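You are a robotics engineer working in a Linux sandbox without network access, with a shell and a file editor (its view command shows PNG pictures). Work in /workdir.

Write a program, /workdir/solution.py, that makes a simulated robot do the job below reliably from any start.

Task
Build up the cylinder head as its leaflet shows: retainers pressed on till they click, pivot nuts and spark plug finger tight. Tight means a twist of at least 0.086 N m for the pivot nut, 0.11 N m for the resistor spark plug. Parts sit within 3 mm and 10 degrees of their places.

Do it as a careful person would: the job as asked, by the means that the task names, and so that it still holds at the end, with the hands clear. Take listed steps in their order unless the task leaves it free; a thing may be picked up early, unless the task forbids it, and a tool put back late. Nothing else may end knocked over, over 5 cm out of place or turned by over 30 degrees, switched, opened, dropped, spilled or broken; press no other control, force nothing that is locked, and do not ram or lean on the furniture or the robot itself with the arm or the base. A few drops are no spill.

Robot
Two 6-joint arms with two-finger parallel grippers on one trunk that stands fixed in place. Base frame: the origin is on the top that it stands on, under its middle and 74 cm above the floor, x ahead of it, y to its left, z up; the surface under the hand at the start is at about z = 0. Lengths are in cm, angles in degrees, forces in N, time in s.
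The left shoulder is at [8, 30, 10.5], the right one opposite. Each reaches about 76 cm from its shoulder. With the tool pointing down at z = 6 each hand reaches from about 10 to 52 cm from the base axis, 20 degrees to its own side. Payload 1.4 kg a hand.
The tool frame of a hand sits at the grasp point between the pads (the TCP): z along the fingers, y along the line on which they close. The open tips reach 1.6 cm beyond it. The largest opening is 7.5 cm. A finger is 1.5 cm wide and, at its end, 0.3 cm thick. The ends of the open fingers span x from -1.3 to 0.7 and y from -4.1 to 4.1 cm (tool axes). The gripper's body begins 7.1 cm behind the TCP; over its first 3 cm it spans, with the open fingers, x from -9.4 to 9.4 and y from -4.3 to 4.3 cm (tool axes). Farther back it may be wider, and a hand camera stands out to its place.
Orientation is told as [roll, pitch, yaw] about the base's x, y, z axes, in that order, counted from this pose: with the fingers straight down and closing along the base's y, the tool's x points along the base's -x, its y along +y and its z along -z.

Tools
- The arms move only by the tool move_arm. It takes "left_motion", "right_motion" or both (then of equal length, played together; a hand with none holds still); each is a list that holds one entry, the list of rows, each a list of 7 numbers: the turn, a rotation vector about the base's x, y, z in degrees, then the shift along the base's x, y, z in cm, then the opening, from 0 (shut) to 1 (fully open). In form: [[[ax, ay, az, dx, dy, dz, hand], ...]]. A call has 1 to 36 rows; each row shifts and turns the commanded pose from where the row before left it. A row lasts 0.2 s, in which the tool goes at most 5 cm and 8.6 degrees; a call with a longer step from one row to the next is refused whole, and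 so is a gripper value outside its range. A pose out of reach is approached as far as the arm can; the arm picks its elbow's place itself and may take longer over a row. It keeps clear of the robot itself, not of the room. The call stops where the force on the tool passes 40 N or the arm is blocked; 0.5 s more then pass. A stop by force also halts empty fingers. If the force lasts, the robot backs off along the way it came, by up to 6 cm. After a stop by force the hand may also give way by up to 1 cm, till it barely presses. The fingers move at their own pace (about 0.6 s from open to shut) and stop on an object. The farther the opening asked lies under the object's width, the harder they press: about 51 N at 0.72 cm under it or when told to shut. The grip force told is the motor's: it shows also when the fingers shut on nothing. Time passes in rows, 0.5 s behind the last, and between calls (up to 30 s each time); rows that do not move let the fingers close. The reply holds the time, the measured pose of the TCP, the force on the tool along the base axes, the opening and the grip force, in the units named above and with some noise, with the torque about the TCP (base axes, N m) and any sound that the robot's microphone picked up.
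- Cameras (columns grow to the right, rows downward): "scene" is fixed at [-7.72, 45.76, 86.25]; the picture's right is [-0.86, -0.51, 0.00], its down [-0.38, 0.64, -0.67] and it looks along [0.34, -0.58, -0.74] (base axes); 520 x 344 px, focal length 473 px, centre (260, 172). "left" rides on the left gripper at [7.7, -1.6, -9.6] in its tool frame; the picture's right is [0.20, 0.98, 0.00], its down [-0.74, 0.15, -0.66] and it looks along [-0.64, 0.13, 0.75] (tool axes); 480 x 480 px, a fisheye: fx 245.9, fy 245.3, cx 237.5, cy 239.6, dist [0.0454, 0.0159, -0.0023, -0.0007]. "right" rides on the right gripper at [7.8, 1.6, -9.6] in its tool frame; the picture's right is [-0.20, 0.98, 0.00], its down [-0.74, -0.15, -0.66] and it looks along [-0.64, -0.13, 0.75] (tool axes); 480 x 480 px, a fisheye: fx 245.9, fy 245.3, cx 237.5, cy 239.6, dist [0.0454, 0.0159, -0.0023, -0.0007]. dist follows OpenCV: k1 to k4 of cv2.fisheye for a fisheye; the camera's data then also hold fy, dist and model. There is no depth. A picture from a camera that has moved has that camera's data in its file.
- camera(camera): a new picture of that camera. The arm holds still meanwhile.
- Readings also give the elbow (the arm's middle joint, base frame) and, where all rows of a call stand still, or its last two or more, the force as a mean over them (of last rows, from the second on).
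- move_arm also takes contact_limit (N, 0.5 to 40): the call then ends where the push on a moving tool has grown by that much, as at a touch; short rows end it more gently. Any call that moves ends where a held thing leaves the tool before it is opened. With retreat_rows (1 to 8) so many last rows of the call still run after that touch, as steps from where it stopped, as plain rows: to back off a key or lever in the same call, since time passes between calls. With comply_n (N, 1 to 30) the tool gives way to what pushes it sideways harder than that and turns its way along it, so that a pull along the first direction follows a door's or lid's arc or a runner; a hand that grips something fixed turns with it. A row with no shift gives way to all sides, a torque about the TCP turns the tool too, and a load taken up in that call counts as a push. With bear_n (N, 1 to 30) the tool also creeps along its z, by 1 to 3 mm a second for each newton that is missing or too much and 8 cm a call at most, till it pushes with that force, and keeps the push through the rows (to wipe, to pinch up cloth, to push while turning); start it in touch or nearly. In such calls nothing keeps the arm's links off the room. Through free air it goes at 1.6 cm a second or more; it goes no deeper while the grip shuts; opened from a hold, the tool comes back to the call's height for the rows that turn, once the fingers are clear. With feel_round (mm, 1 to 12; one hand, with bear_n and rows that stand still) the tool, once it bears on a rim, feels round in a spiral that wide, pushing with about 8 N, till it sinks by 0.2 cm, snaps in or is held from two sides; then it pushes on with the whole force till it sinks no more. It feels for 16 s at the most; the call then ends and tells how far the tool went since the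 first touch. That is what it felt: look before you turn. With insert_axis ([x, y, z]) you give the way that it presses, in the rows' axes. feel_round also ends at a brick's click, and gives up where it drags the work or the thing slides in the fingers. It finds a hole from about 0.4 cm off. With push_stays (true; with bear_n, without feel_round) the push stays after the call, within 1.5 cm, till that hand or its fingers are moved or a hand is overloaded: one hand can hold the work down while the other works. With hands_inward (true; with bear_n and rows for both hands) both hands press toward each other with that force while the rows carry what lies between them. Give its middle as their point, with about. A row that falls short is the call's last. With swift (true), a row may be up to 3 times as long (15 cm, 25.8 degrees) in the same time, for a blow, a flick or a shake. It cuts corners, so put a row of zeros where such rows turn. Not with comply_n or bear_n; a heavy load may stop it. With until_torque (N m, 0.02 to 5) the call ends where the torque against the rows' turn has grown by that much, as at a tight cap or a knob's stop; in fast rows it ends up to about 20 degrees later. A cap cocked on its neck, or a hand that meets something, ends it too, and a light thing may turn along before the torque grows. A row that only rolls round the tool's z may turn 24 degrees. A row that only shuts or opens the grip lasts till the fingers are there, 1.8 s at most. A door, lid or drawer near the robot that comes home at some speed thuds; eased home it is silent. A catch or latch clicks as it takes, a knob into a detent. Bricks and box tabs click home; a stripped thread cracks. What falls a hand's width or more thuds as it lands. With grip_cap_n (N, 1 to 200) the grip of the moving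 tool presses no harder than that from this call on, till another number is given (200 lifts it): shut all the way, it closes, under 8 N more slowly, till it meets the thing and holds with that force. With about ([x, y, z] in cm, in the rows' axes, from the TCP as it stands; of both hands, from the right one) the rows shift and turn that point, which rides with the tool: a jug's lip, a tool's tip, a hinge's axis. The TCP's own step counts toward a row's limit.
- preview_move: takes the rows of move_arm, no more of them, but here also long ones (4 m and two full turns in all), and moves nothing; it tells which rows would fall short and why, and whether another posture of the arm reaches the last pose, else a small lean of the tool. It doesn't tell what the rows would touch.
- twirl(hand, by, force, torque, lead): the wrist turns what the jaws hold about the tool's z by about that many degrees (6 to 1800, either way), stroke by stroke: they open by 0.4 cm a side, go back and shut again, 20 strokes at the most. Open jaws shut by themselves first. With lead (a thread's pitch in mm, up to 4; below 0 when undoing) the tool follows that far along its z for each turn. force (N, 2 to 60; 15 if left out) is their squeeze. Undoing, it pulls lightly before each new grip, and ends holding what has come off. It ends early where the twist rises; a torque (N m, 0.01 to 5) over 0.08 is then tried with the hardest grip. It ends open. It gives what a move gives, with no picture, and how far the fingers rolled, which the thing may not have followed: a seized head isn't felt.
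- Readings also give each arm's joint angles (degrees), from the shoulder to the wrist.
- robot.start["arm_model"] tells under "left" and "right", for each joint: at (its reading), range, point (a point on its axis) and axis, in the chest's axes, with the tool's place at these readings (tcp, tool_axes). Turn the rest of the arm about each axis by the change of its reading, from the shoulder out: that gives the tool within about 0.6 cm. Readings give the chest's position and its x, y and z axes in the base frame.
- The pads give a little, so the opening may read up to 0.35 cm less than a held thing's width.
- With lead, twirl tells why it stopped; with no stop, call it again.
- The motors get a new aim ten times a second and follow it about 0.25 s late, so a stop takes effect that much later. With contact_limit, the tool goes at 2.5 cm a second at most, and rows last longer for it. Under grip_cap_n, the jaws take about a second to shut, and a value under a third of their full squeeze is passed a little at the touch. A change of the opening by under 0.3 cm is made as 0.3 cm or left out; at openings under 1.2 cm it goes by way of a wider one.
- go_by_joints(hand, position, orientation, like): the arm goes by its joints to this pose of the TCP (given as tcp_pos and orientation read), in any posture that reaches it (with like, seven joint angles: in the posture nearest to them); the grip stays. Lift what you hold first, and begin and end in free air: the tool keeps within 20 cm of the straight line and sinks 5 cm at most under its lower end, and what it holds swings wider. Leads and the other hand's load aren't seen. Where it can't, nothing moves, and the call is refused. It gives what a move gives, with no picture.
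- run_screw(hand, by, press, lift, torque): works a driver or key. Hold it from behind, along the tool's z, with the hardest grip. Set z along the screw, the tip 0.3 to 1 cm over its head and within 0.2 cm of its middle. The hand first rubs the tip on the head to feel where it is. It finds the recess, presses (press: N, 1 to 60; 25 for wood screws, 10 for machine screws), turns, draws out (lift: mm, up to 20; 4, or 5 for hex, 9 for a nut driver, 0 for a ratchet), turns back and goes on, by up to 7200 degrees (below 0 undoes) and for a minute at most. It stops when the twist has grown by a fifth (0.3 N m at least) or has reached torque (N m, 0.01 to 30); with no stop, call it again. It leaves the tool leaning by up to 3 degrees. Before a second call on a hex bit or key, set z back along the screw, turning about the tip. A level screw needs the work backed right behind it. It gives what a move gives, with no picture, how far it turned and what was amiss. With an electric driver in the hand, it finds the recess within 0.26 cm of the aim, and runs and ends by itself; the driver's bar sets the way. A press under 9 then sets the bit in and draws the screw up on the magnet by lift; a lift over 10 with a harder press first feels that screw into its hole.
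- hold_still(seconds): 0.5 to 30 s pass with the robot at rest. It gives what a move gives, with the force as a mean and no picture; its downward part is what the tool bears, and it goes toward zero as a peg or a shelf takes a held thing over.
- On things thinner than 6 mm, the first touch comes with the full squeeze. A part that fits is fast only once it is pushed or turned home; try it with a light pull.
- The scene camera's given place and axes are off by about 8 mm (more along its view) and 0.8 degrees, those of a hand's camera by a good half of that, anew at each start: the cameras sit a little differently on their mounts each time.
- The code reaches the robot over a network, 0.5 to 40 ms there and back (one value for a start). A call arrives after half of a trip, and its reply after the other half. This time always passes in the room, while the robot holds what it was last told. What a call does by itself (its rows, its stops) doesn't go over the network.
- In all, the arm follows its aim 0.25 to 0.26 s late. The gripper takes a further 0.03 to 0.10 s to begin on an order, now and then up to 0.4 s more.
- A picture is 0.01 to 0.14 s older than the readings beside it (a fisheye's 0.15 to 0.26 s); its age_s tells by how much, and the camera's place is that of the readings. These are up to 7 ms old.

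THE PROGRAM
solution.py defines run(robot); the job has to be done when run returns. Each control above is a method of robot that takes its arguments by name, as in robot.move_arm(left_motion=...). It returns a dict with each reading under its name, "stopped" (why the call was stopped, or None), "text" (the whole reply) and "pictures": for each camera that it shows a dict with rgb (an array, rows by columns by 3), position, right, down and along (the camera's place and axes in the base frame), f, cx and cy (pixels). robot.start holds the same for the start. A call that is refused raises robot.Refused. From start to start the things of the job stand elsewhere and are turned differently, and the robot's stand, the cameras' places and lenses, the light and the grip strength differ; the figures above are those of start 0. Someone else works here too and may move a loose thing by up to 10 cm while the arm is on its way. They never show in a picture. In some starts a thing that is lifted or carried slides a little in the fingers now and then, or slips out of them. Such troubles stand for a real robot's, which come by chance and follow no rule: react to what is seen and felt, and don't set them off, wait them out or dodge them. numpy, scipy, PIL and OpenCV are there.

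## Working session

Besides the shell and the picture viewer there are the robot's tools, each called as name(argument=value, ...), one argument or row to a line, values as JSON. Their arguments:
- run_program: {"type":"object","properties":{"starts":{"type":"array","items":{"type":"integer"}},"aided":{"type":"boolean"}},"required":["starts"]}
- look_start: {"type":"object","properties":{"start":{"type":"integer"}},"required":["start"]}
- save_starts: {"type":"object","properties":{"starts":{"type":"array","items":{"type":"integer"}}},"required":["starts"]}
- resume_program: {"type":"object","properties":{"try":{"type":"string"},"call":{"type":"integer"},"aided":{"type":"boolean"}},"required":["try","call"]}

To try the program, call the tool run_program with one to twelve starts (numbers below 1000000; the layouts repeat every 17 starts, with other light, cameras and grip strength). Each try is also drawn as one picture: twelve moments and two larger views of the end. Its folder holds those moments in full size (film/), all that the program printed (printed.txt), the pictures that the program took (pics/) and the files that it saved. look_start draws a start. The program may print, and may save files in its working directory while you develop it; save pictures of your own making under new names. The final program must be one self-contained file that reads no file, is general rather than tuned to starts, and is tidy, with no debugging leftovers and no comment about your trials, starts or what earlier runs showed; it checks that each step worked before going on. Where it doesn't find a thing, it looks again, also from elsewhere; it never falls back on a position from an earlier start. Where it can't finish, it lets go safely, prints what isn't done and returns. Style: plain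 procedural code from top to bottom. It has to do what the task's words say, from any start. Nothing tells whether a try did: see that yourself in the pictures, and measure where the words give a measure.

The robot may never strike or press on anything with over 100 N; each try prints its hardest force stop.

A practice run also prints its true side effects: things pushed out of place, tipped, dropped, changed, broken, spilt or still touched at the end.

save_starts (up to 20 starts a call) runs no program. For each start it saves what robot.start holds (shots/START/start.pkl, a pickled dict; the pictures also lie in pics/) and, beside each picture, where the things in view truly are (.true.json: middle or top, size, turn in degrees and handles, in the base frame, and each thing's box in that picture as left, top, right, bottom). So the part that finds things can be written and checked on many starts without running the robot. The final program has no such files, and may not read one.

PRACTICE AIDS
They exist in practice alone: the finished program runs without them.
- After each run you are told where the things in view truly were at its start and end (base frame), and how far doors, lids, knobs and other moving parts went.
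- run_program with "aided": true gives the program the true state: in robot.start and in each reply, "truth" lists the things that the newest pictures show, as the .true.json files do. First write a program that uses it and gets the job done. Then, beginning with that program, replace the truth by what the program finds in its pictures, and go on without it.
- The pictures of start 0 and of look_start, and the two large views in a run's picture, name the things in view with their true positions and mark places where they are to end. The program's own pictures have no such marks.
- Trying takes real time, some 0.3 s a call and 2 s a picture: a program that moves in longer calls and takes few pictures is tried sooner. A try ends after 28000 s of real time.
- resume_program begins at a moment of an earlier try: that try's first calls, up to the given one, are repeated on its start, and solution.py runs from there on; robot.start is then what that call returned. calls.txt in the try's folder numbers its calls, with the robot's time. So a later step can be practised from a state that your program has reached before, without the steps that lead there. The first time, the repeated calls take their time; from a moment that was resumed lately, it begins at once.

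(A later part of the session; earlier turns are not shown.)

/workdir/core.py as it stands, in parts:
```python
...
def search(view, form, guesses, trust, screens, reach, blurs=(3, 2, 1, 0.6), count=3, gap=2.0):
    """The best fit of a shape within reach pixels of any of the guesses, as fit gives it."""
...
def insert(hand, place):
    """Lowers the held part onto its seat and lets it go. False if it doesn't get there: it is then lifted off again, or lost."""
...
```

```bash
cd /workdir && ls runs | tail -14; grep -n "step 11" -A70 runs/032_start30/log.txt | cut -c1-230 | head -90; free -m
```

```text
030_start38
031_start8
032_start13
032_start14
032_start15
032_start27
032_start28
032_start29
032_start30
032_start31
032_start36
032_start37
032_start38
032_start8
288:=== step 11 plug (-7.2, 0) call 854 t 1945.4 cpu 184
289-[854] choose_move plug (-7.20,0) -> (7.16,left,{},None) at [ 16.72 -14.71   0.97] lean 40 skew 0.0 w 2.17 
290-[856]   see_on_table left plug 25 -> True 0.72 [ 16.24 -14.86   0.97] 
291-[858]   see_on_table left plug 8 -> True 0.67 [ 16.23 -14.91   0.97] 
292-[861]   feel_table left plug -> True 0.71 
293-[862]   see_on_table left plug 5 -> True 0.71 [ 16.33 -14.67   1.09] 
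294-[867] pick left plug {} -> True F [-0.2, 0.9, -1.0] w 2.07 T[16.7, -15.4, 3.8] y175.0 t91 z[2.8, 4.8] 
295-[872]  watch right plug left (-3,0,1.09,2.17) -> True  
296-[874]   locate left True -> [-7.14  0.05  9.44] tilt [ 1.62 -0.43] s 0.63 0.08 ih [-0.05 -0.01  0.16 -1.56] F [0.7, 0.5, -0.3] w 2.07 T[20.0, 6.0, 13.1] y75.0 t2 z[9.4, 16.8] 
297-[881]   locate left True -> [-7.11  0.1   9.09] tilt [-0.55 -0.11] s 0.63 0.14 ih [-0.08  0.01  0.17 -1.21] F [0.2, 0.4, 0.0] w 2.07 T[19.9, 6.1, 12.8] y75.0 t0 z[9.1, 16.5] 
298-[886]   locate left True -> [-7.22 -0.02  9.01] tilt [0.53 0.6 ] s 0.64 0.10 ih [-0.07  0.01  0.17 -1.48] F [-0.2, -0.4, 0.0] w 2.07 T[19.8, 6.0, 12.7] y75.0 t1 z[9.1, 16.4] 
299-[887]   ! move_arm insert/pass_gates ["left hand out of reach, approached as far as the arm can: row 1 (row 1: the arm would meet the robot's body; short by 0.3 cm and 0.0 degrees)"]
300-[890]   locate left True -> [-7.23 -0.    9.  ] tilt [0.56 0.58] s 0.65 0.10 ih [-0.06 -0.    0.18 -1.54] F [0.3, -0.7, -0.1] w 2.07 T[19.8, 6.0, 12.7] y75.0 t1 z[9.0, 16.4] 
301-[893]   locate left True -> [-7.21  1.02  8.9 ] tilt [ 0.59 -0.33] s 0.65 0.09 ih [-0.08  0.01  0.17 -1.35] F [0.8, 0.2, -1.7] w 2.07 T[19.9, 7.0, 12.6] y75.0 t1 z[8.9, 16.3] 
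302-[893]  pass_gates left [-7.2  0.   7.8] True -> False  
303-[896]   locate left True -> [-7.1   2.03  9.92] tilt [ 0.59 -0.46] s 0.61 0.07 ih [-0.1   0.02  0.2  -1.2 ] F [-0.4, 0.0, -2.6] w 2.07 T[20.0, 8.0, 13.6] y75.0 t1 z[10.0, 17.3] 
304-[898]    ! move_arm insert/align/settle ["left hand out of reach, approached as far as the arm can: row 7 (row 7: the arm would meet the robot's body; short by 0.3 cm and 0.0 degrees)"]
305-[901]   locate left True -> [-7.1   0.08  9.26] tilt [ 0.21 -0.47] s 0.66 0.11 ih [-0.07  0.    0.16 -1.52] F [0.2, -0.1, 0.3] w 2.07 T[19.9, 6.1, 12.9] y76.0 t1 z[9.3, 16.6] 
306-[902]    ! move_arm insert/align/settle ["left hand out of reach, approached as far as the arm can: row 7 (row 7: the arm would meet the robot's body; short by 0.6 cm and 0.0 degrees)"]
307-[905]   locate left True -> [-7.02  0.14  9.18] tilt [-0.28 -0.72] s 0.65 0.03 ih [-0.06  0.    0.15 -1.6 ] F [0.1, -0.2, -0.3] w 2.07 T[20.0, 6.1, 12.9] y75.0 t1 z[9.2, 16.5] 
308-[906]    ! move_arm insert/align/settle ["left hand out of reach, approached as far as the arm can: row 6 (row 6: the arm would meet the robot's body; short by 0.4 cm and 0.0 degrees)"]
309-[909]   locate left True -> [-7.1   0.12  9.43] tilt [ 0.43 -1.79] s 0.63 0.11 ih [-0.04 -0.01  0.14 -2.91] F [-1.1, 0.4, 0.2] w 2.07 T[19.9, 6.0, 13.1] y75.0 t1 z[9.4, 16.8] 
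310-[910]    ! move_arm insert/align/settle ["left hand out of reach, approached as far as the arm can: row 7 (row 7: the arm would meet the robot's body; short by 0.6 cm and 0.0 degrees)"]
311-[912]   ! move_arm insert/pass_gates ["left hand out of reach, approached as far as the arm can: row 3 (row 3: the arm would meet the robot's body; short by 0.3 cm and 0.0 degrees)"]
312-[915]   locate left True -> [-6.96  0.15  9.08] tilt [-1.13  0.53] s 0.61 0.04 ih [-0.09 -0.02  0.13 -1.79] F [-0.3, -0.1, 0.1] w 2.07 T[20.0, 6.2, 12.8] y75.0 t1 z[9.1, 16.4] 
313-[916]    ! move_arm insert/pass_gates/wiggle ["left hand out of reach, approached as far as the arm can: row 29 (row 29: the arm would meet the robot's body; short by 0.3 cm and 0.0 degrees)"]
314-[919]   locate left True -> [-7.49  1.1   8.6 ] tilt [-1.02 -1.14] s 0.61 0.11 ih [-0.09  0.02  0.25 -1.6 ] F [0.8, 0.4, -1.0] w 2.07 T[19.4, 7.0, 12.3] y75.0 t1 z[8.6, 16.0] 
315-[919]  pass_gates left [-7.2  0.   7.8] True -> False  
316-[922]   locate left True -> [-7.37  1.18 10.  ] tilt [-2.02 -1.06] s 0.61 0.08 ih [-0.04  0.02  0.27 -0.64] F [0.3, 0.0, -2.0] w 2.07 T[19.4, 7.1, 13.7] y75.0 t1 z[10.0, 17.4] 
317-[923]    ! move_arm insert/align/settle ["left hand out of reach, approached as far as the arm can: row 7 (row 7: the arm would meet the robot's body; short by 0.3 cm and 0.0 degrees)"]
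318-[926]   locate left True -> [-7.24  0.01  9.04] tilt [ 1.09 -0.5 ] s 0.66 0.01 ih [-0.05 -0.01  0.21 -1.87] F [0.3, -1.0, -0.3] w 2.07 T[19.8, 6.0, 12.7] y76.0 t1 z[9.1, 16.4] 
319-[927]   ! move_arm insert/pass_gates ["left hand out of reach, approached as far as the arm can: row 5 (row 5: the arm would meet the robot's body; short by 0.3 cm and 0.0 degrees)"]
320-[930]   locate left True -> [-7.15 -0.1   9.05] tilt [ 0.91 -0.42] s 0.66 0.05 ih [ 0.04  0.08  0.28 -1.66] F [0.6, -0.8, -0.8] w 2.07 T[19.8, 6.0, 12.7] y76.0 t1 z[9.1, 16.4] 
321-[931]    ! move_arm insert/pass_gates/wiggle ["left hand out of reach, approached as far as the arm can: row 29 (row 29: the arm would meet the robot's body; short by 0.4 cm and 0.0 degrees)"]
322-[934]   locate left True -> [-7.61  0.96  8.59] tilt [ 1.18 -0.17] s 0.62 0.14 ih [-0.06  0.03  0.23 -1.27] F [-0.1, 0.3, 0.5] w 2.07 T[19.4, 6.9, 12.3] y75.0 t2 z[8.6, 16.0] 
323-[934]  pass_gates left [-7.2  0.   7.8] True -> False  
324-[937]   locate left True -> [-7.61  1.09  9.93] tilt [ 1.43 -0.94] s 0.61 0.09 ih [-0.05  0.01  0.24 -1.67] F [0.0, 0.6, -1.7] w 2.07 T[19.4, 7.0, 13.7] y75.0 t2 z[10.0, 17.4] 
325-[938]    ! move_arm insert/align/settle ["left hand out of reach, approached as far as the arm can: row 6 (row 6: the arm would meet the robot's body; short by 0.3 cm and 0.0 degrees)"]
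326-[941]   locate left True -> [-6.98  0.13  9.59] tilt [ 0.45 -1.93] s 0.64 0.03 ih [-0.07 -0.    0.21 -2.94] F [0.3, -0.3, -0.1] w 2.07 T[20.0, 6.0, 13.3] y76.0 t2 z[9.6, 17.0] 
327-[942]    ! move_arm insert/align/settle ["left hand out of reach, approached as far as the arm can: row 5 (row 5: the arm would meet the robot's body; short by 0.4 cm and 0.0 degrees)"]
328-[945]   locate left True -> [-6.95  0.02  9.98] tilt [ 1.64 -2.79] s 0.62 0.07 ih [-0.01  0.07  0.22 -5.93] F [0.0, 0.4, -0.5] w 2.07 T[20.0, 6.0, 13.7] y75.0 t2 z[10.0, 17.3] 
329-[946]    ! move_arm insert/align/settle ["left hand out of reach, approached as far as the arm can: row 1 (row 1: the arm would meet the robot's body; short by 0.4 cm and 3.0 degrees)"]
330-[949]   locate left True -> [-6.94 -0.02  9.95] tilt [ 1.32 -2.51] s 0.61 0.12 ih [ 0.01  0.07  0.22 -5.48] F [-0.1, -0.4, -0.2] w 2.07 T[20.0, 6.0, 13.6] y75.0 t2 z[9.9, 17.3] 
331-[950]    ! move_arm insert/align/settle ["left hand out of reach, approached as far as the arm can: row 5 (row 5: the arm would meet the robot's body; short by 0.4 cm and 0.0 degrees)"]
332-[952]   ! move_arm insert/pass_gates ["left hand out of reach, approached as far as the arm can: row 3 (row 3: the arm would meet the robot's body; short by 0.4 cm and 0.0 degrees)"]
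333-[955]   locate left True -> [-6.85 -0.11  9.78] tilt [ 1.37 -2.11] s 0.62 0.16 ih [-0.01  0.08  0.22 -5.66] F [0.4, 0.0, -1.8] w 2.07 T[20.1, 5.9, 13.5] y75.0 t2 z[9.8, 17.2] 
334-[956]    ! move_arm insert/pass_gates/wiggle ["left hand out of reach, approached as far as the arm can: row 29 (row 29: the arm would meet the robot's body; short by 0.3 cm and 0.0 degrees)"]
335-[959]   locate left True -> [-7.23  0.91  9.25] tilt [ 1.63 -2.44] s 0.62 0.07 ih [ 0.02  0.08  0.24 -5.18] F [0.7, 0.3, -0.6] w 2.07 T[19.7, 6.9, 12.9] y75.0 t2 z[9.2, 16.6] 
336-[959]  pass_gates left [-7.2  0.   7.8] True -> False  
337-[962]   locate left True -> [-7.19  0.97  9.95] tilt [ 0.84 -3.25] s 0.60 0.07 ih [-0.01  0.1   0.27 -4.59] F [0.8, -0.5, -1.3] w 2.07 T[19.7, 6.9, 13.7] y75.0 t2 z[10.0, 17.4] 
338-[963]    ! move_arm insert/align/settle ["left hand out of reach, approached as far as the arm can: row 1 (row 1: the arm would meet the robot's body; short by 0.4 cm and 1.0 degrees)"]
339-[966]   locate left True -> [-7.26  0.35  9.92] tilt [ 1.5  -1.76] s 0.60 0.09 ih [-0.02  0.07  0.25 -5.61] F [0.4, 0.5, -0.8] w 2.07 T[19.7, 6.3, 13.6] y75.0 t2 z[9.9, 17.3] 
340-[967]    ! move_arm insert/align/settle ["left hand out of reach, approached as far as the arm can: row 1 (row 1: the arm would meet the robot's body; short by 0.3 cm and 2.0 degrees)"]
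341-[970]   locate left True -> [-7.27  0.26  9.83] tilt [ 1.64 -1.4 ] s 0.59 0.07 ih [-0.02  0.08  0.26 -5.38] F [-0.5, 0.9, -0.3] w 2.07 T[19.7, 6.3, 13.5] y75.0 t2 z[9.8, 17.2] 
342-[971]    ! move_arm insert/align/settle ["left hand out of reach, approached as far as the arm can: row 6 (row 6: the arm would meet the robot's body; short by 0.6 cm and 0.0 degrees)"]
343-[974]   locate left True -> [-7.14  0.33  9.92] tilt [ 1.3  -1.89] s 0.59 0.22 ih [-0.04  0.08  0.25 -5.32] F [-0.2, -0.9, -0.3] w 2.07 T[19.8, 6.3, 13.6] y76.0 t2 z[9.9, 17.3] 
344-[975]    ! move_arm insert/align/settle ["left hand out of reach, approached as far as the arm can: row 6 (row 6: the arm would meet the robot's body; short by 0.4 cm and 0.0 degrees)"]
345-[977]   ! move_arm insert/pass_gates ["left hand out of reach, approached as far as the arm can: row 3 (row 3: the arm would meet the robot's body; short by 0.3 cm and 0.0 degrees)"]
346-[980]   locate left True -> [-7.12  0.3   9.57] tilt [ 1.77 -1.76] s 0.59 0.14 ih [-0.02  0.08  0.23 -5.53] F [0.0, -0.8, -0.1] w 2.07 T[19.9, 6.3, 13.2] y76.0 t2 z[9.6, 16.9] 
347-[981]    ! move_arm insert/pass_gates/wiggle ["left hand out of reach, approached as far as the arm can: row 29 (row 29: the arm would meet the robot's body; short by 0.4 cm and 0.0 degrees)"]
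348-[984]   locate left True -> [-7.54  0.91  9.17] tilt [ 0.32 -0.76] s 0.60 0.08 ih [-0.02  0.09  0.29 -3.03] F [-0.4, -0.4, -1.4] w 2.07 T[19.4, 7.0, 12.9] y75.0 t1 z[9.2, 16.5] 
349-[984]  pass_gates left [-7.2  0.   7.8] True -> False  
350-[985] insert left (-7.20,0) -> False  (15s)
351-[986]   travel left [ 18.16 -12.5    5.57] -> False NO WAY 
352-[986]  set_down left [ 19.76 -15.2    0.97] -> False  
353-[992]   see_on_table left plug 15 -> True 0.57 [44.58 42.12  1.1 ] 
354-[992]  set_down left [47.65 41.93  0.97] -> True  
355-[992] empty_hand left -> None  (3s)
356-[992] choose_move plug (-7.20,0) -> (7.12,left,{},None) at [44.58 42.12  1.1 ] lean 38 skew 0.0 w 2.17 
357-[994]   see_on_table left plug 25 -> True 0.60 [44.59 42.31  1.1 ] 
358-[996]   see_on_table left plug 8 -> True 0.58 [44.37 42.28  1.1 ] 
               total        used        free      shared  buff/cache   available
Mem:            3984         363        3094          13         762        3621
Swap:              0           0           0
```

```bash
cd /workdir && grep -n "step 9" -A45 runs/032_start27/log.txt | cut -c1-230 | head -80
```

```text
221:=== step 9 nut (0, -2.1) call 635 t 1173.6 cpu 137
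222-[635] choose_move nut (0,-2.10) -> (6.88,right,{},None) at [22.   14.21  0.75] lean 45 skew 0.0 w 1.73 
223-[635] choose_move nut (0,-2.10) -> (6.97,right,{},None) at [ 25.63 -23.88   0.75] lean 40 skew 0.0 w 1.73 
224-[638]   see_on_table right nut 25 -> True 0.69 [21.4  14.21  0.75] 
225-[640]   see_on_table right nut 8 -> True 0.62 [21.34 14.19  0.75] 
226-[642]   feel_table right nut -> True 0.99 
227-[643]   see_on_table right nut 5 -> True 0.58 [21.74 14.2   0.69] 
228-[650] pick right nut {} -> True F [-0.5, -0.1, -1.3] w 1.62 T[22.6, 14.1, 3.7] y-83.0 t90 z[2.9, 4.4] 
229-[655]  watch left nut right (-3,0,1.03,2.05) -> True  (2s)
230-[657]   locate right True -> [ 0.01 -2.14 15.37] tilt [-1.88  0.25] s 0.63 0.12 ih [0.05 0.02 0.05 1.95] F [-0.2, -1.9, -0.4] w 1.62 T[37.0, 3.9, 16.6] y75.0 t0 z[15.5, 17.8] 
231-[661]   locate right True -> [-0.01 -2.05 14.48] tilt [ 0.83 -0.55] s 0.64 0.13 ih [0.05 0.02 0.06 1.59] F [0.5, 2.8, 0.1] w 1.62 T[37.0, 4.0, 15.7] y75.0 t3 z[14.5, 16.9] 
232-[664]   locate right True -> [-0.01 -2.15 13.58] tilt [-1.16  0.08] s 0.64 0.11 ih [ 0.13  0.04 -0.07  3.5 ] F [0.0, 2.8, 1.5] w 1.62 T[37.0, 3.9, 14.7] y76.0 t0 z[13.5, 15.9] 
233-[664]  pass_gates right [ 0.  -2.1 13.5] True -> True  
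234-[668]   see_seated right nut True -> 0.75 T[37.0, 3.9, 14.7] y76.0 t0 z[13.5, 15.8] 
235-[668]  seated right nut True True -> True  
236-[668] insert right (0,-2.10) -> True  (3s)
237-[668]  choose_turn left nut -> (1.98,30,20,120)  
238-[668]  choose_turn right nut -> (2.78,40,110,120)  
239-[751]   ! move_arm tighten/screw ['stopped in row 3 (left hand): the torque grew by the amount asked; the commanded pose is now the measured one']
240-[755]   ! move_arm tighten/screw ['stopped in row 3 (left hand): the torque grew by the amount asked; the commanded pose is now the measured one']
241-[757]  screw left nut 30 20 120 -> True  
242-[758]   see_seated left nut False -> 0.78 T[37.0, 3.9, 14.0] y76.0 t0 z[12.8, 15.1] 
243-[758]  seated left nut False True -> True  
244-[758] tighten nut -> True  
245-=== step 10 nut (0, 2.1) call 758 t 1531.3 cpu 143
246-[758] choose_move nut (0,2.10) -> (7.07,right,{},None) at [ 25.63 -23.88   0.75] lean 35 skew 0.0 w 1.73 
247-[761]   see_on_table right nut 25 -> True 0.70 [ 26.03 -23.21   0.75] 
248-[763]   see_on_table right nut 8 -> True 0.69 [ 26.06 -23.17   0.75] 
249-[766]   feel_table right nut -> True 1.43 
250-[767]   see_on_table right nut 5 -> True 0.62 [ 25.97 -23.73   0.97] 
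251-[772] pick right nut {} -> True F [-0.1, 0.4, -1.8] w 1.62 T[26.3, -23.5, 4.0] y-2.0 t90 z[3.3, 4.8] 
252-[776]  watch left nut right (-3,0,1.03,2.05) -> True  (2s)
253-[778]   locate right True -> [ 0.26  2.07 15.44] tilt [-4.23  0.95] s 0.73 0.09 ih [-0.    0.02  0.03  4.59] F [-1.1, -1.8, -0.1] w 1.62 T[37.2, 8.1, 16.6] y76.0 t0 z[15.4, 17.8] 
254-[784]   locate right True -> [-0.2   2.28 14.4 ] tilt [ 2.6  -0.88] s 0.69 0.11 ih [0.   0.02 0.05 2.18] F [-0.1, 0.2, 0.8] w 1.62 T[36.9, 8.3, 15.6] y75.0 t5 z[14.3, 16.8] 
255-[791]   locate right True -> [ 0.15  2.06 14.23] tilt [-0.99  0.64] s 0.72 0.10 ih [-0.12 -0.    0.19  3.43] F [-0.6, 1.2, 0.2] w 1.62 T[37.1, 8.1, 15.6] y75.0 t3 z[14.4, 16.8] 
256-[798]   locate right True -> [-0.06  2.04 14.95] tilt [ 0.14 -0.58] s 0.67 0.13 ih [-0.04  0.02  0.05  3.07] F [0.3, 1.7, 0.0] w 1.62 T[37.0, 8.1, 16.2] y77.0 t5 z[14.9, 17.4] 
257-[806]   locate right True -> [ 0.18  2.11 13.37] tilt [ 0.67 -0.66] s 0.69 0.08 ih [-0.27 -0.02  0.39  1.18] F [-0.1, 2.5, 2.4] w 1.62 T[37.1, 8.1, 14.9] y83.0 t4 z[13.7, 16.1] 
258-[806]  pass_gates right [ 0.   2.1 13.5] True -> True  
259-[810]   see_seated right nut True -> 0.42 T[34.9, 7.8, 13.5] y107.0 t91 z[12.8, 14.3] 
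260-[810]  seated right nut True True -> True  
261-[810] insert right (0,2.10) -> True  (4s)
262-[810]  choose_turn left nut -> (1.76,25,20,120)  
263-[810]  choose_turn right nut -> (4.04,30,80,60)  
264-[951]  screw left nut 25 20 120 -> False  
265-[961]   ! move_arm tighten/screw ['stopped in row 3 (right hand): the torque grew by the amount asked; the commanded pose is now the measured one']
266-[972]   ! move_arm tighten/screw ['stopped in row 4 (right hand): the held thing left the tool; the commanded pose is now the measured one']
```

```bash
cd /workdir && cat > t_gate.py <<'E'
import re,glob,sys
kind=sys.argv[1]
for f in sorted(sum((glob.glob(f'runs/{g}/log.txt') for g in sys.argv[2:]),[])):
    L=open(f).read().split('\n'); cur=None
    for i,l in enumerate(L):
        m=re.match(r'=== step \d+ (\w+)',l)
        if m: cur=m.group(1)
        if cur==kind and 'pass_gates' in l and '!' not in l:
            loc=[]; j=i-1
            while 'watch' not in L[j] and not ('pass_gates' in L[j] and '!' not in L[j]) and '===' not in L[j]:
                if 'locate' in L[j]: loc.insert(0,L[j])
                j-=1
            s=''
            for x in loc[-3:]:
                p=re.search(r'-> \[(.*?)\].*ih \[(.*?)\].*T\[(.*?)\] y\S+ t(\d+) z\[(.*?),',x)
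                if p: e=[float(v) for v in p.group(1).split()]; ih=[float(v) for v in p.group(2).split()]; s+=f' | {e[2]:.2f} ih{ih[0]:+.2f}{ih[2]:+.2f} T{p.group(5)} t{p.group(4)}'
            nxt=[x for x in L[i:i+4] if 'see_seated' in x]
            print(f.split('/')[1][1:].replace('_start','_'),len(loc),s,l.split('->')[1].strip()[0],re.sub(r'.*-> (\S+).* t(\d+) z\[(.*?),.*',r'\1 t\2 \3',nxt[0]) if nxt else '')
E
python t_gate.py nut '032_*' '030_*'
```

```text
30_27 5  | 14.59 ih-0.07+0.01 T14.7 t4 | 13.87 ih-0.04+0.02 T14.0 t3 | 13.39 ih-0.03+0.02 T13.5 t0 T ([-0.02 t0 13.5
30_27 6  | 14.45 ih-0.02+0.01 T14.5 t5 | 13.89 ih+0.05+0.01 T14.0 t3 | 13.38 ih+0.10+0.01 T13.5 t0 T ([ t0 13.5
30_32 3  | 15.86 ih+0.20-0.19 T16.1 t1 | 14.53 ih+0.23-0.21 T14.8 t2 | 13.31 ih+0.21-0.28 T13.5 t0 T ([ t0 13.5
30_32 3  | 14.74 ih-0.01-0.33 T14.8 t1 | 14.60 ih-0.01-0.43 T14.7 t1 | 13.45 ih-0.01-0.43 T13.5 t0 T ([-0.03 t0 13.5
30_33 4  | 14.53 ih-0.10-0.02 T14.6 t1 | 14.61 ih-0.12-0.02 T14.7 t0 | 13.35 ih+0.00+0.07 T13.5 t0 T ([ t0 13.5
30_33 6  | 14.68 ih-0.27+0.30 T14.7 t1 | 13.80 ih-0.12+0.43 T14.0 t2 | 13.34 ih-0.07+0.20 T13.5 t0 T ([-0.07 t0 13.6
30_34 5  | 14.57 ih-0.07+0.07 T14.7 t1 | 13.81 ih-0.05+0.06 T13.9 t4 | 13.38 ih+0.04+0.07 T13.5 t0 T ([-0.03 t0 13.5
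30_34 6  | 14.52 ih-0.06+0.00 T14.6 t3 | 13.90 ih+0.09+0.02 T14.2 t1 | 12.92 ih+0.25+0.01 T13.1 t8 F 
30_34 5  | 14.85 ih-0.12-0.01 T14.7 t13 | 14.59 ih-0.13-0.02 T14.4 t13 | 13.60 ih-0.02-0.03 T13.6 t8 T ([ t0 13.5
30_35 5  | 14.55 ih+0.11+0.04 T14.7 t2 | 13.90 ih+0.04+0.01 T13.9 t8 | 13.51 ih+0.08+0.01 T13.5 t7 T ([ t0 13.5
30_35 4  | 14.45 ih-0.13+0.01 T14.4 t4 | 14.49 ih-0.13+0.01 T14.5 t5 | 13.38 ih+0.01+0.01 T13.5 t0 T ([ t0 13.5
32_13 5  | 14.43 ih+0.05-0.00 T14.6 t2 | 14.38 ih+0.03+0.02 T14.5 t4 | 14.01 ih+0.06+0.02 T14.2 t4 F 
32_13 6  | 14.53 ih+0.05+0.07 T14.7 t3 | 14.00 ih+0.09-0.00 T14.2 t1 | 13.32 ih+0.08+0.01 T13.5 t0 T 0.68 t0 13.5
32_13 4  | 14.36 ih+0.11-0.02 T14.6 t2 | 14.46 ih+0.14-0.08 T14.7 t2 | 13.31 ih+0.09-0.08 T13.5 t0 T 0.74 t0 13.5
32_14 6  | 14.49 ih+0.02+0.02 T14.6 t2 | 13.80 ih+0.12+0.03 T14.0 t1 | 13.29 ih+0.14+0.02 T13.5 t0 T 0.73 t0 13.5
32_14 5  | 14.51 ih-0.14+0.00 T14.5 t1 | 13.91 ih-0.03+0.06 T14.1 t1 | 13.34 ih-0.00+0.07 T13.5 t0 T 0.70 t0 13.5
32_15 4  | 14.53 ih-0.00+0.11 T14.7 t1 | 14.50 ih+0.01+0.09 T14.7 t2 | 13.34 ih-0.02+0.06 T13.5 t0 T 0.75 t0 13.5
32_15 4  | 14.64 ih+0.25-0.24 T14.7 t2 | 14.74 ih+0.32-0.33 T14.6 t2 | 13.35 ih+0.14-0.13 T13.5 t0 T 0.76 t0 13.6
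32_27 3  | 15.37 ih+0.05+0.05 T15.5 t0 | 14.48 ih+0.05+0.06 T14.5 t3 | 13.58 ih+0.13-0.07 T13.5 t0 T 0.75 t0 13.5
32_27 5  | 14.23 ih-0.12+0.19 T14.4 t3 | 14.95 ih-0.04+0.05 T14.9 t5 | 13.37 ih-0.27+0.39 T13.7 t4 T 0.42 t91 12.8
32_28 5  | 14.40 ih-0.13+0.20 T14.7 t2 | 14.38 ih-0.31+0.47 T14.9 t1 | 13.66 ih-0.11+0.18 T14.0 t2 T 0.70 t0 13.5
32_28 5  | 14.94 ih+0.15-0.05 T15.0 t2 | 14.19 ih-0.00+0.16 T14.5 t3 | 13.47 ih+0.04+0.08 T13.7 t3 T 0.73 t0 13.5
32_29 5  | 14.63 ih-0.08+0.07 T14.7 t6 | 13.93 ih-0.03+0.03 T14.0 t8 | 13.35 ih-0.00+0.08 T13.5 t0 T 0.67 t0 13.5
32_29 5  | 14.50 ih+0.12+0.08 T14.7 t1 | 14.49 ih+0.10+0.10 T14.7 t1 | 13.58 ih+0.04-0.37 T13.8 t2 T 0.71 t6 13.7
32_30 6  | 14.36 ih-0.08+0.16 T14.6 t2 | 13.95 ih-0.06+0.11 T14.2 t1 | 13.35 ih-0.05+0.08 T13.5 t0 T 0.70 t0 13.5
32_30 6  | 14.54 ih-0.03+0.02 T14.7 t0 | 13.93 ih+0.04+0.01 T14.1 t1 | 13.41 ih-0.07+0.04 T13.5 t0 T 0.68 t0 13.5
32_31 6  | 14.45 ih-0.11-0.09 T14.4 t3 | 13.85 ih+0.04-0.03 T14.0 t1 | 13.34 ih+0.05+0.01 T13.5 t0 T 0.66 t0 13.5
32_31 5  | 14.83 ih-0.06+0.12 T14.9 t4 | 14.58 ih-0.07+0.13 T14.7 t2 | 13.33 ih+0.03+0.10 T13.5 t0 T 0.66 t0 13.5
32_36 4  | 14.71 ih+0.15-0.01 T14.8 t1 | 14.59 ih+0.15-0.01 T14.6 t1 | 13.71 ih+0.06+0.09 T14.0 t1 T 0.73 t0 13.5
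32_36 4  | 14.57 ih+0.01+0.12 T14.7 t1 | 14.55 ih+0.09+0.00 T14.6 t2 | 13.29 ih-0.03+0.13 T13.5 t0 T 0.71 t0 13.5
32_38 5  | 14.71 ih+0.21-0.07 T14.9 t2 | 14.40 ih+0.13+0.06 T14.7 t2 | 13.24 ih+0.11+0.10 T13.5 t0 T 0.70 t0 13.5
32_38 4  | 14.55 ih+0.12+0.05 T14.5 t1 | 14.52 ih+0.12+0.04 T14.4 t2 | 13.61 ih+0.10+0.03 T13.5 t0 T 0.68 t0 13.5
32_8 5  | 14.69 ih+0.20-0.17 T14.7 t1 | 14.79 ih+0.16-0.09 T14.9 t1 | 13.27 ih+0.08+0.06 T13.5 t0 T 0.78 t0 13.5
32_8 5  | 14.38 ih-0.05+0.19 T14.7 t0 | 14.41 ih-0.09+0.26 T14.9 t1 | 13.61 ih-0.05+0.23 T14.0 t1 T 0.52 t0 13.5
```

```bash
cd /workdir && grep -h -c "" runs/03[02]_*/log.txt | wc -l; grep "left the tool\|heard" runs/029_*/log.txt runs/03[012]_*/log.txt | grep -v "snap\|click" | cut -c1-190; grep -h "^END" runs/032_*/log.txt
```

```text
24
runs/029_start0/log.txt:[112]   ! move_arm pick/travel ['stopped in row 8 (right hand): the held thing left the tool; the commanded pose is now the measured one']
runs/029_start0/log.txt:[114]   ! move_arm pick/travel ['stopped in row 10 (right hand): the held thing left the tool; the commanded pose is now the measured one']
runs/029_start12/log.txt:[859]  ! move_arm tighten ['stopped in row 7 (right hand): the held thing left the tool; the commanded pose is now the measured one']
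runs/029_start12/log.txt:[1003]  ! move_arm tighten ['stopped in row 7 (right hand): the held thing left the tool; the commanded pose is now the measured one']
runs/029_start12/log.txt:[1004]  ! move_arm tighten ['stopped in row 5 (right hand): the held thing left the tool; the commanded pose is now the measured one']
runs/029_start4/log.txt:[600]   ! move_arm pick/travel ['heard: thud']
runs/029_start7/log.txt:[766]  ! move_arm tighten ['stopped in row 6 (left hand): the held thing left the tool; the commanded pose is now the measured one']
runs/029_start9/log.txt:[964]  ! move_arm tighten ['stopped in row 7 (right hand): the held thing left the tool; the commanded pose is now the measured one']
runs/029_start9/log.txt:[1145]  ! move_arm tighten ['stopped in row 4 (right hand): the held thing left the tool; the commanded pose is now the measured one']
runs/030_start27/log.txt:[1166]    ! move_arm insert/align/settle ['stopped in row 5 (left hand): the held thing left the tool; the commanded pose is now the measured one']
runs/030_start38/log.txt:[136]   ! move_arm pick/rise ['stopped in row 5 (right hand): the held thing left the tool; the commanded pose is now the measured one']
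runs/032_start13/log.txt:[292]   ! move_arm insert/pass_gates ['stopped in row 6 (left hand): the held thing left the tool; the commanded pose is now the measured one']
runs/032_start27/log.txt:[972]   ! move_arm tighten/screw ['stopped in row 4 (right hand): the held thing left the tool; the commanded pose is now the measured one']
runs/032_start27/log.txt:[988]   ! move_arm tighten/screw ['stopped in row 1 (right hand): the held thing left the tool; the commanded pose is now the measured one']
runs/032_start27/log.txt:[1048]   ! move_arm tighten/screw ['stopped in row 2 (right hand): the held thing left the tool; the commanded pose is now the measured one']
runs/032_start27/log.txt:[1108]   ! move_arm tighten/screw ['stopped in row 2 (right hand): the held thing left the tool; the commanded pose is now the measured one']
runs/032_start27/log.txt:[1132]   ! move_arm tighten/screw ['stopped in row 2 (right hand): the held thing left the tool; the commanded pose is now the measured one']
runs/032_start27/log.txt:[1140]   ! move_arm tighten/screw ['stopped in row 2 (right hand): the held thing left the tool; the commanded pose is now the measured one']
runs/032_start27/log.txt:[1160]   ! move_arm tighten/screw ['stopped in row 2 (right hand): the held thing left the tool; the commanded pose is now the measured one']
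runs/032_start27/log.txt:[1208]   ! move_arm tighten/screw ['stopped in row 2 (right hand): the held thing left the tool; the commanded pose is now the measured one']
runs/032_start27/log.txt:[1435]   ! move_arm tighten/screw ['stopped in row 1 (right hand): the held thing left the tool; the commanded pose is now the measured one']
runs/032_start27/log.txt:[1512]   ! move_arm tighten/screw ['stopped in row 3 (right hand): the held thing left the tool; the commanded pose is now the measured one']
runs/032_start27/log.txt:[1531]   ! move_arm tighten/screw ['stopped in row 2 (right hand): the held thing left the tool; the commanded pose is now the measured one']
runs/032_start27/log.txt:[1539]   ! move_arm tighten/screw ['stopped in row 2 (right hand): the held thing left the tool; the commanded pose is now the measured one']
runs/032_start38/log.txt:[409]   ! move_arm pick/rise ['stopped in row 5 (right hand): the held thing left the tool; the commanded pose is now the measured one']
runs/032_start38/log.txt:[721]   ! move_arm insert/travel ['heard: thud', 'stopped in row 29 (right hand): the held thing left the tool; the commanded pose is now the measured one']
END calls 1173 pics 365 t 2512.6 cpu 184
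END calls 899 pics 256 t 1978.4 cpu 139
END calls 922 pics 253 t 2046.5 cpu 128
END calls 1717 pics 314 t 4146.4 cpu 163
END calls 924 pics 274 t 2060.9 cpu 146
END calls 964 pics 274 t 2127.6 cpu 137
END calls 1418 pics 506 t 2715.3 cpu 251
END calls 885 pics 254 t 1896.3 cpu 131
END calls 866 pics 276 t 1876.2 cpu 141
END calls 994 pics 275 t 2187.4 cpu 150
END calls 1138 pics 339 t 2469.1 cpu 179
```

```bash
cd /workdir && awk '/^\[40[0-9]\]/,/^\[47[0-9]\]/' runs/032_start38/log.txt | cut -c1-200 | head -24; echo ....; awk '/^\[72[0-9]\]/,/^\[79[0-9]\]/' runs/032_start38/log.txt | cut -c1-200 | head -24; echo ....; awk '/^\[28[0-9]\]/,/^\[30[0-9]\]/' runs/032_start13/log.txt | cut -c1-200 | head
```

```text
[402]   feel_table right rocker -> True 1.25 
[403]   see_on_table right rocker 5 -> True 0.70 [25.93  9.91  0.98] 
[409]   ! move_arm pick/rise ['stopped in row 5 (right hand): the held thing left the tool; the commanded pose is now the measured one']
[409] pick right rocker {} -> True F [-1.8, -1.5, -1.0] w 0.0 T[25.9, 8.8, 0.9] y-66.0 t0 z[0.0, 1.7] 
[410] empty_hand right -> None  
[412] survey (rocker) [26.14  9.59  5.  ] -> None 
      plug [19.98 -1.72  0.97] 1.64 T[20.4, -1.6, 0.9] y-104.0 t92 z[-0.1, 2.0]
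      rocker [45.95 -9.66  0.84] 1.67 T[46.5, -9.3, 0.9] y110.0 t0 z[0.0, 1.7]
      nut [ 35.61 -33.96   0.75] 1.58 T[36.6, -33.5, 0.8] y-53.0 t90 z[0.0, 1.5]
      nut [ 45.81 -31.09   0.75] 1.56 T[46.6, -30.5, 0.8] y166.0 t90 z[0.0, 1.5]
      rocker [25.34  8.89  0.85] 1.50 T[25.9, 8.8, 0.9] y-66.0 t0 z[0.0, 1.7] 
[412] choose_move rocker (0,-2.10) -> (9.47,right,{},[ 25.95 -42.08   0.  ]) at [45.95 -9.66  0.84] lean 5 skew 0.0 w 1.94 
[412] choose_move rocker (0,-2.10) -> (inf,None,None,None)  
[414]   see_on_table right rocker 25 -> True 0.68 [45.99 -9.69  0.85] 
[416]   see_on_table right rocker 8 -> True 0.71 [45.9  -9.45  0.85] 
[419]   feel_table right rocker -> True 2.22 
[420]   see_on_table right rocker 5 -> True 0.71 [45.98 -9.67  0.95] 
[424] pick right rocker {} -> True F [-3.0, -0.5, -1.0] w 1.84 T[46.6, -9.5, 4.6] y110.0 t0 z[3.7, 5.4] 
[429]  see_on_table right rocker 15 -> True 0.67 [ 25.9  -41.81   0.85] 
[429] set_down right [ 25.95 -42.08   0.  ] -> True  
[429] empty_hand right -> None  
[429] choose_move rocker (0,-2.10) -> (4.97,right,{},None) at [ 25.9  -41.81   0.85] lean 20 skew 0.0 w 1.94 
[429] choose_move rocker (0,-2.10) -> (inf,None,None,None)  
[432]   see_on_table right rocker 25 -> True 0.63 [ 25.82 -41.73   0.85] 
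....
[720] pick right nut {} -> True F [-0.2, -0.3, -1.4] w 1.6 T[46.8, -30.5, 3.8] y167.0 t90 z[3.1, 4.6] 
[721]   ! move_arm insert/travel ['heard: thud', 'stopped in row 29 (right hand): the held thing left the tool; the commanded pose is now the measured one']
[721]  travel right [35.81 -1.53 17.77] -> False NO WAY 
[721] insert right (0,2.10) -> False  
[722] empty_hand right -> None  
[728] survey (nut) [ 40.84 -12.09  20.23] -> None 
      plug [19.98 -1.72  0.97] 1.64 T[20.4, -1.6, 0.9] y-104.0 t92 z[-0.1, 2.0]
      nut [ 49.13 -23.3    0.75] 1.57 T[49.7, -23.2, 0.8] y153.0 t90 z[-0.4, 1.9] 
[728] choose_move nut (0,2.10) -> (13.66,right,{},[ 29.02 -22.59   0.75]) at [ 49.13 -23.3    0.75] lean 30 skew 0.0 w 2.36 
[730]   see_on_table right nut 25 -> True 0.63 [ 49.24 -23.54   0.75] 
[732]   see_on_table right nut 8 -> True 0.59 [ 49.21 -23.52   0.75] 
[734]   feel_table right nut -> True 0.86 
[735]   see_on_table right nut 5 -> True 0.68 [ 49.29 -23.43   0.84] 
[740] pick right nut {} -> True F [-0.4, 0.0, -1.1] w 2.28 T[49.5, -23.3, 3.8] y149.0 t90 z[2.7, 5.0] 
[745]  see_on_table right nut 15 -> True 0.63 [ 27.82 -22.01   0.75] 
[745] set_down right [ 29.02 -22.59   0.75] -> True  
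[745] empty_hand right -> None  
[745] choose_move nut (0,2.10) -> (6.88,left,{},None) at [ 27.82 -22.01   0.75] lean 45 skew 0.0 w 1.73 
[749]   see_on_table left nut 25 -> True 0.67 [ 27.44 -21.97   0.75] 
[751]   see_on_table left nut 8 -> True 0.73 [ 27.34 -21.93   0.75] 
[754]   feel_table left nut -> True 0.33 
[755]   see_on_table left nut 5 -> True 0.66 [ 27.39 -21.93   0.79] 
[762] pick left nut {} -> True F [0.5, -1.0, -0.5] w 1.64 T[28.0, -22.4, 3.4] y-121.0 t90 z[2.2, 4.5] 
[766]  watch right nut left (-3,0,1.03,2.05) -> True  
....
[284]   locate left True -> [-2.51  2.19 12.77] tilt [1.47 0.47] s 0.62 0.26 ih [-0.34 -0.05  0.61  1.15] F [0.6, -0.6, 0.5] w 1.91 T[24.4, 8.1, 13.3] y-97.0 t2 z[12.8, 13.8] 
[291]   locate left True -> [-2.49  2.07 12.94] tilt [-0.17 -0.13] s 0.62 0.21 ih [-0.36 -0.06  0.63  1.42] F [-0.4, -0.7, 0.8] w 1.91 T[24.4, 8.0, 13.5] y-97.0 t1 z[13.1, 14.0] 
[292]   ! move_arm insert/pass_gates ['stopped in row 6 (left hand): the held thing left the tool; the commanded pose is now the measured one']
[294]   locate left True -> [-2.46  2.14 11.11] tilt [0.65 0.44] s 0.66 0.04 ih [-0.23 -0.04  0.89  0.26] F [0.5, -1.2, 0.7] w 0.86 T[24.5, 8.1, 11.7] y-98.0 t0 z[11.2, 12.1] 
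[294]  pass_gates left [-2.5  2.1 11.2] True -> False  
[298]   see_seated left retainer True -> 0.84 T[24.5, 8.1, 11.7] y-98.0 t0 z[11.2, 12.1] 
[302]   watch left retainer left (0) -> True  
```

```bash
cd /workdir && for s in 8 13 14 15 27 28 29 31 36 37 38; do grep "out of reach\|REFUSED\|NO WAY\|force\|blocked" runs/032_start$s/log.txt | sed -E 's/^\[[0-9]+\] +//; s/row [0-9]+//g; s/short by.*//; s/hand out of reach, approached as far as the arm can//; s/\[[-0-9. ]+\]//' | cut -c1-130| sort | uniq -c | sed "s/^/$s/"; done
```

```text
8      2 travel left  -> False NO WAY (2s)
8      2 travel left  7.50 -> False NO WAY 
8      1 travel right  7.50 -> False NO WAY (3s)
13     20 ! move_arm insert/align/settle ["left :  (: the arm would meet the robot's body; 
13      6 ! move_arm insert/pass_gates ["left :  (: the arm would meet the robot's body; 
13      6 ! move_arm insert/pass_gates/wiggle ["left :  (: the arm would meet the robot's body; 
13      1 ! move_arm pick/reach_for/feel_table ['left :  (: the arm would meet the other arm; 
13      1 REFUSED go_by_joints it found no way there; nothing moved
13      1 travel right  -> False NO WAY (3s)
27      1 ! move_arm pick/reach_for/feel_table ['stopped in  (right hand): the force on the tool passed its limit at 40 N (the readings are 
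28      1 travel left  3.37 -> False NO WAY 
29      1 travel right  7.50 -> False NO WAY (3s)
36      2 travel left  3.37 -> False NO WAY 
36      2 travel right  3.37 -> False NO WAY 
38      1 travel right  -> False NO WAY 
```

```bash
cd /workdir && grep -B4 -A5 "passed its limit" runs/032_start27/log.txt | cut -c1-330; grep -B5 -A4 "other arm" runs/032_start13/log.txt | cut -c1-220;  grep -B3 -A6 "NO WAY" runs/032_start28/log.txt | cut -c1-220
```

```text
=== step 11 plug (-7.2, 0) call 1558 t 3721.2 cpu 153
[1558] choose_move plug (-7.20,0) -> (13.35,right,{},[ 19.82 -15.16   0.97]) at [25.37 -0.72  0.97] lean 25 skew 0.0 w 2.17 
[1561]   see_on_table right plug 25 -> True 0.71 [24.94 -1.    0.97] 
[1563]   see_on_table right plug 8 -> True 0.68 [24.94 -0.87  0.97] 
[1568]    ! move_arm pick/reach_for/feel_table ['stopped in row 14 (right hand): the force on the tool passed its limit at 40 N (the readings are from after the stop); the commanded pose is now the measured one']
[1568]   feel_table right plug -> False 7.91 
[1569] pick right plug {} -> False F [-0.3, 0.7, 3.8] w 3.39 T[26.0, -0.9, 0.9] y-131.0 t96 z[-0.9, 2.7] 
[1569] choose_move plug (-7.20,0) -> (13.00,right,{},[ 29.16 -13.82   0.97]) at [24.94 -0.87  0.97] lean 20 skew 0.0 w 1.3 
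[1572]   see_on_table right plug 25 -> True 0.63 [25.41 -0.95  0.97] 
[1574]   see_on_table right plug 8 -> True 0.63 [25.5  -1.04  0.97] 
[468] insert right (0,-2.10) -> True  (5s)
=== step 8 rocker (0, 2.1) call 468 t 906.5 cpu 128
[468] choose_move rocker (0,2.10) -> (11.34,left,{},[38.08 35.95  0.  ]) at [ 13.86 -19.8    0.85] lean 35 skew 0.0 w 5.95 
[471]   see_on_table left rocker 25 -> True 0.63 [ 13.4  -19.89   0.85] 
[473]   see_on_table left rocker 8 -> True 0.61 [ 13.32 -19.9    0.85] 
[474]    ! move_arm pick/reach_for/feel_table ['left hand out of reach, approached as far as the arm can: row 10 (row 10: the arm would meet the other arm; short by 0.3 cm and 0.0 degrees)']
[476]   feel_table left rocker -> True 3.90 
[477]   see_on_table left rocker 5 -> True 0.61 [ 13.81 -19.45   1.25] 
[483] pick left rocker {} -> True F [-1.9, 2.3, -1.6] w 6.03 T[14.4, -19.5, 4.5] y24.0 t0 z[3.6, 5.3] 
[489]  see_on_table left rocker 15 -> True 0.59 [38.34 37.15  0.85] 
[858] insert left (-7.20,0) -> True  (3s)
[858]  choose_turn left plug -> (0.46,10,30,120)  
[858]  choose_turn right plug -> (0.65,10,100,120)  
[859]   travel left [23.64  1.   17.73] 3.37 -> False NO WAY 
[859]  screw left plug 10 30 120 -> False  
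[916]   ! move_arm tighten/screw ['stopped in row 5 (right hand): the torque grew by the amount asked; the commanded pose is now the measured one']
[920]   ! move_arm tighten/screw ['stopped in row 6 (right hand): the torque grew by the amount asked; the commanded pose is now the measured one']
[922]  screw right plug 10 100 120 -> True  
[923]   see_seated right plug False -> 0.59 T[24.8, 1.0, 11.0] y77.0 t0 z[7.3, 14.6] 
[923]  seated right plug False True -> True  
```

```bash
cd /workdir && for k in guide spring retainer rod rocker nut plug; do echo -n "$k: "; grep -h "see_seated [a-z]* $k " runs/032_*/log.txt | sed -E 's/.*-> ([0-9.]+) .*/\1/' | sort -n | tr '\n' ' '; echo; done
```

```text
guide: 0.70 0.72 0.73 0.73 0.75 0.76 0.76 0.76 0.77 0.78 0.79 0.80 
spring: 0.48 0.49 0.50 0.50 0.50 0.51 0.51 0.52 0.52 0.53 0.53 0.53 0.54 0.55 0.56 0.56 0.56 0.56 0.58 0.59 0.59 0.60 0.61 0.65 
retainer: 0.62 0.69 0.69 0.69 0.70 0.71 0.72 0.73 0.73 0.73 0.73 0.73 0.74 0.75 0.75 0.76 0.77 0.77 0.77 0.78 0.79 0.79 0.84 
rod: 0.58 0.66 0.68 0.69 0.70 0.70 0.72 0.72 0.72 0.72 0.73 0.76 0.76 0.77 0.80 0.81 0.81 0.82 0.82 0.83 0.83 0.85 
rocker: 0.60 0.61 0.62 0.62 0.63 0.63 0.64 0.65 0.65 0.65 0.66 0.66 0.66 0.68 0.69 0.70 0.70 0.71 0.71 0.72 0.73 0.73 
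nut: 0.34 0.42 0.52 0.52 0.55 0.61 0.64 0.65 0.66 0.66 0.67 0.67 0.68 0.68 0.68 0.68 0.70 0.70 0.70 0.70 0.70 0.71 0.71 0.73 0.73 0.73 0.74 0.75 0.75 0.75 0.76 0.76 0.76 0.76 0.76 0.76 0.78 0.78 0.78 0.78 0.79 0.80 0.80 0.81 0.82 
plug: 0.32 0.36 0.37 0.47 0.51 0.52 0.53 0.53 0.55 0.55 0.55 0.56 0.56 0.56 0.56 0.59 0.61 0.70 0.73 0.75 
```

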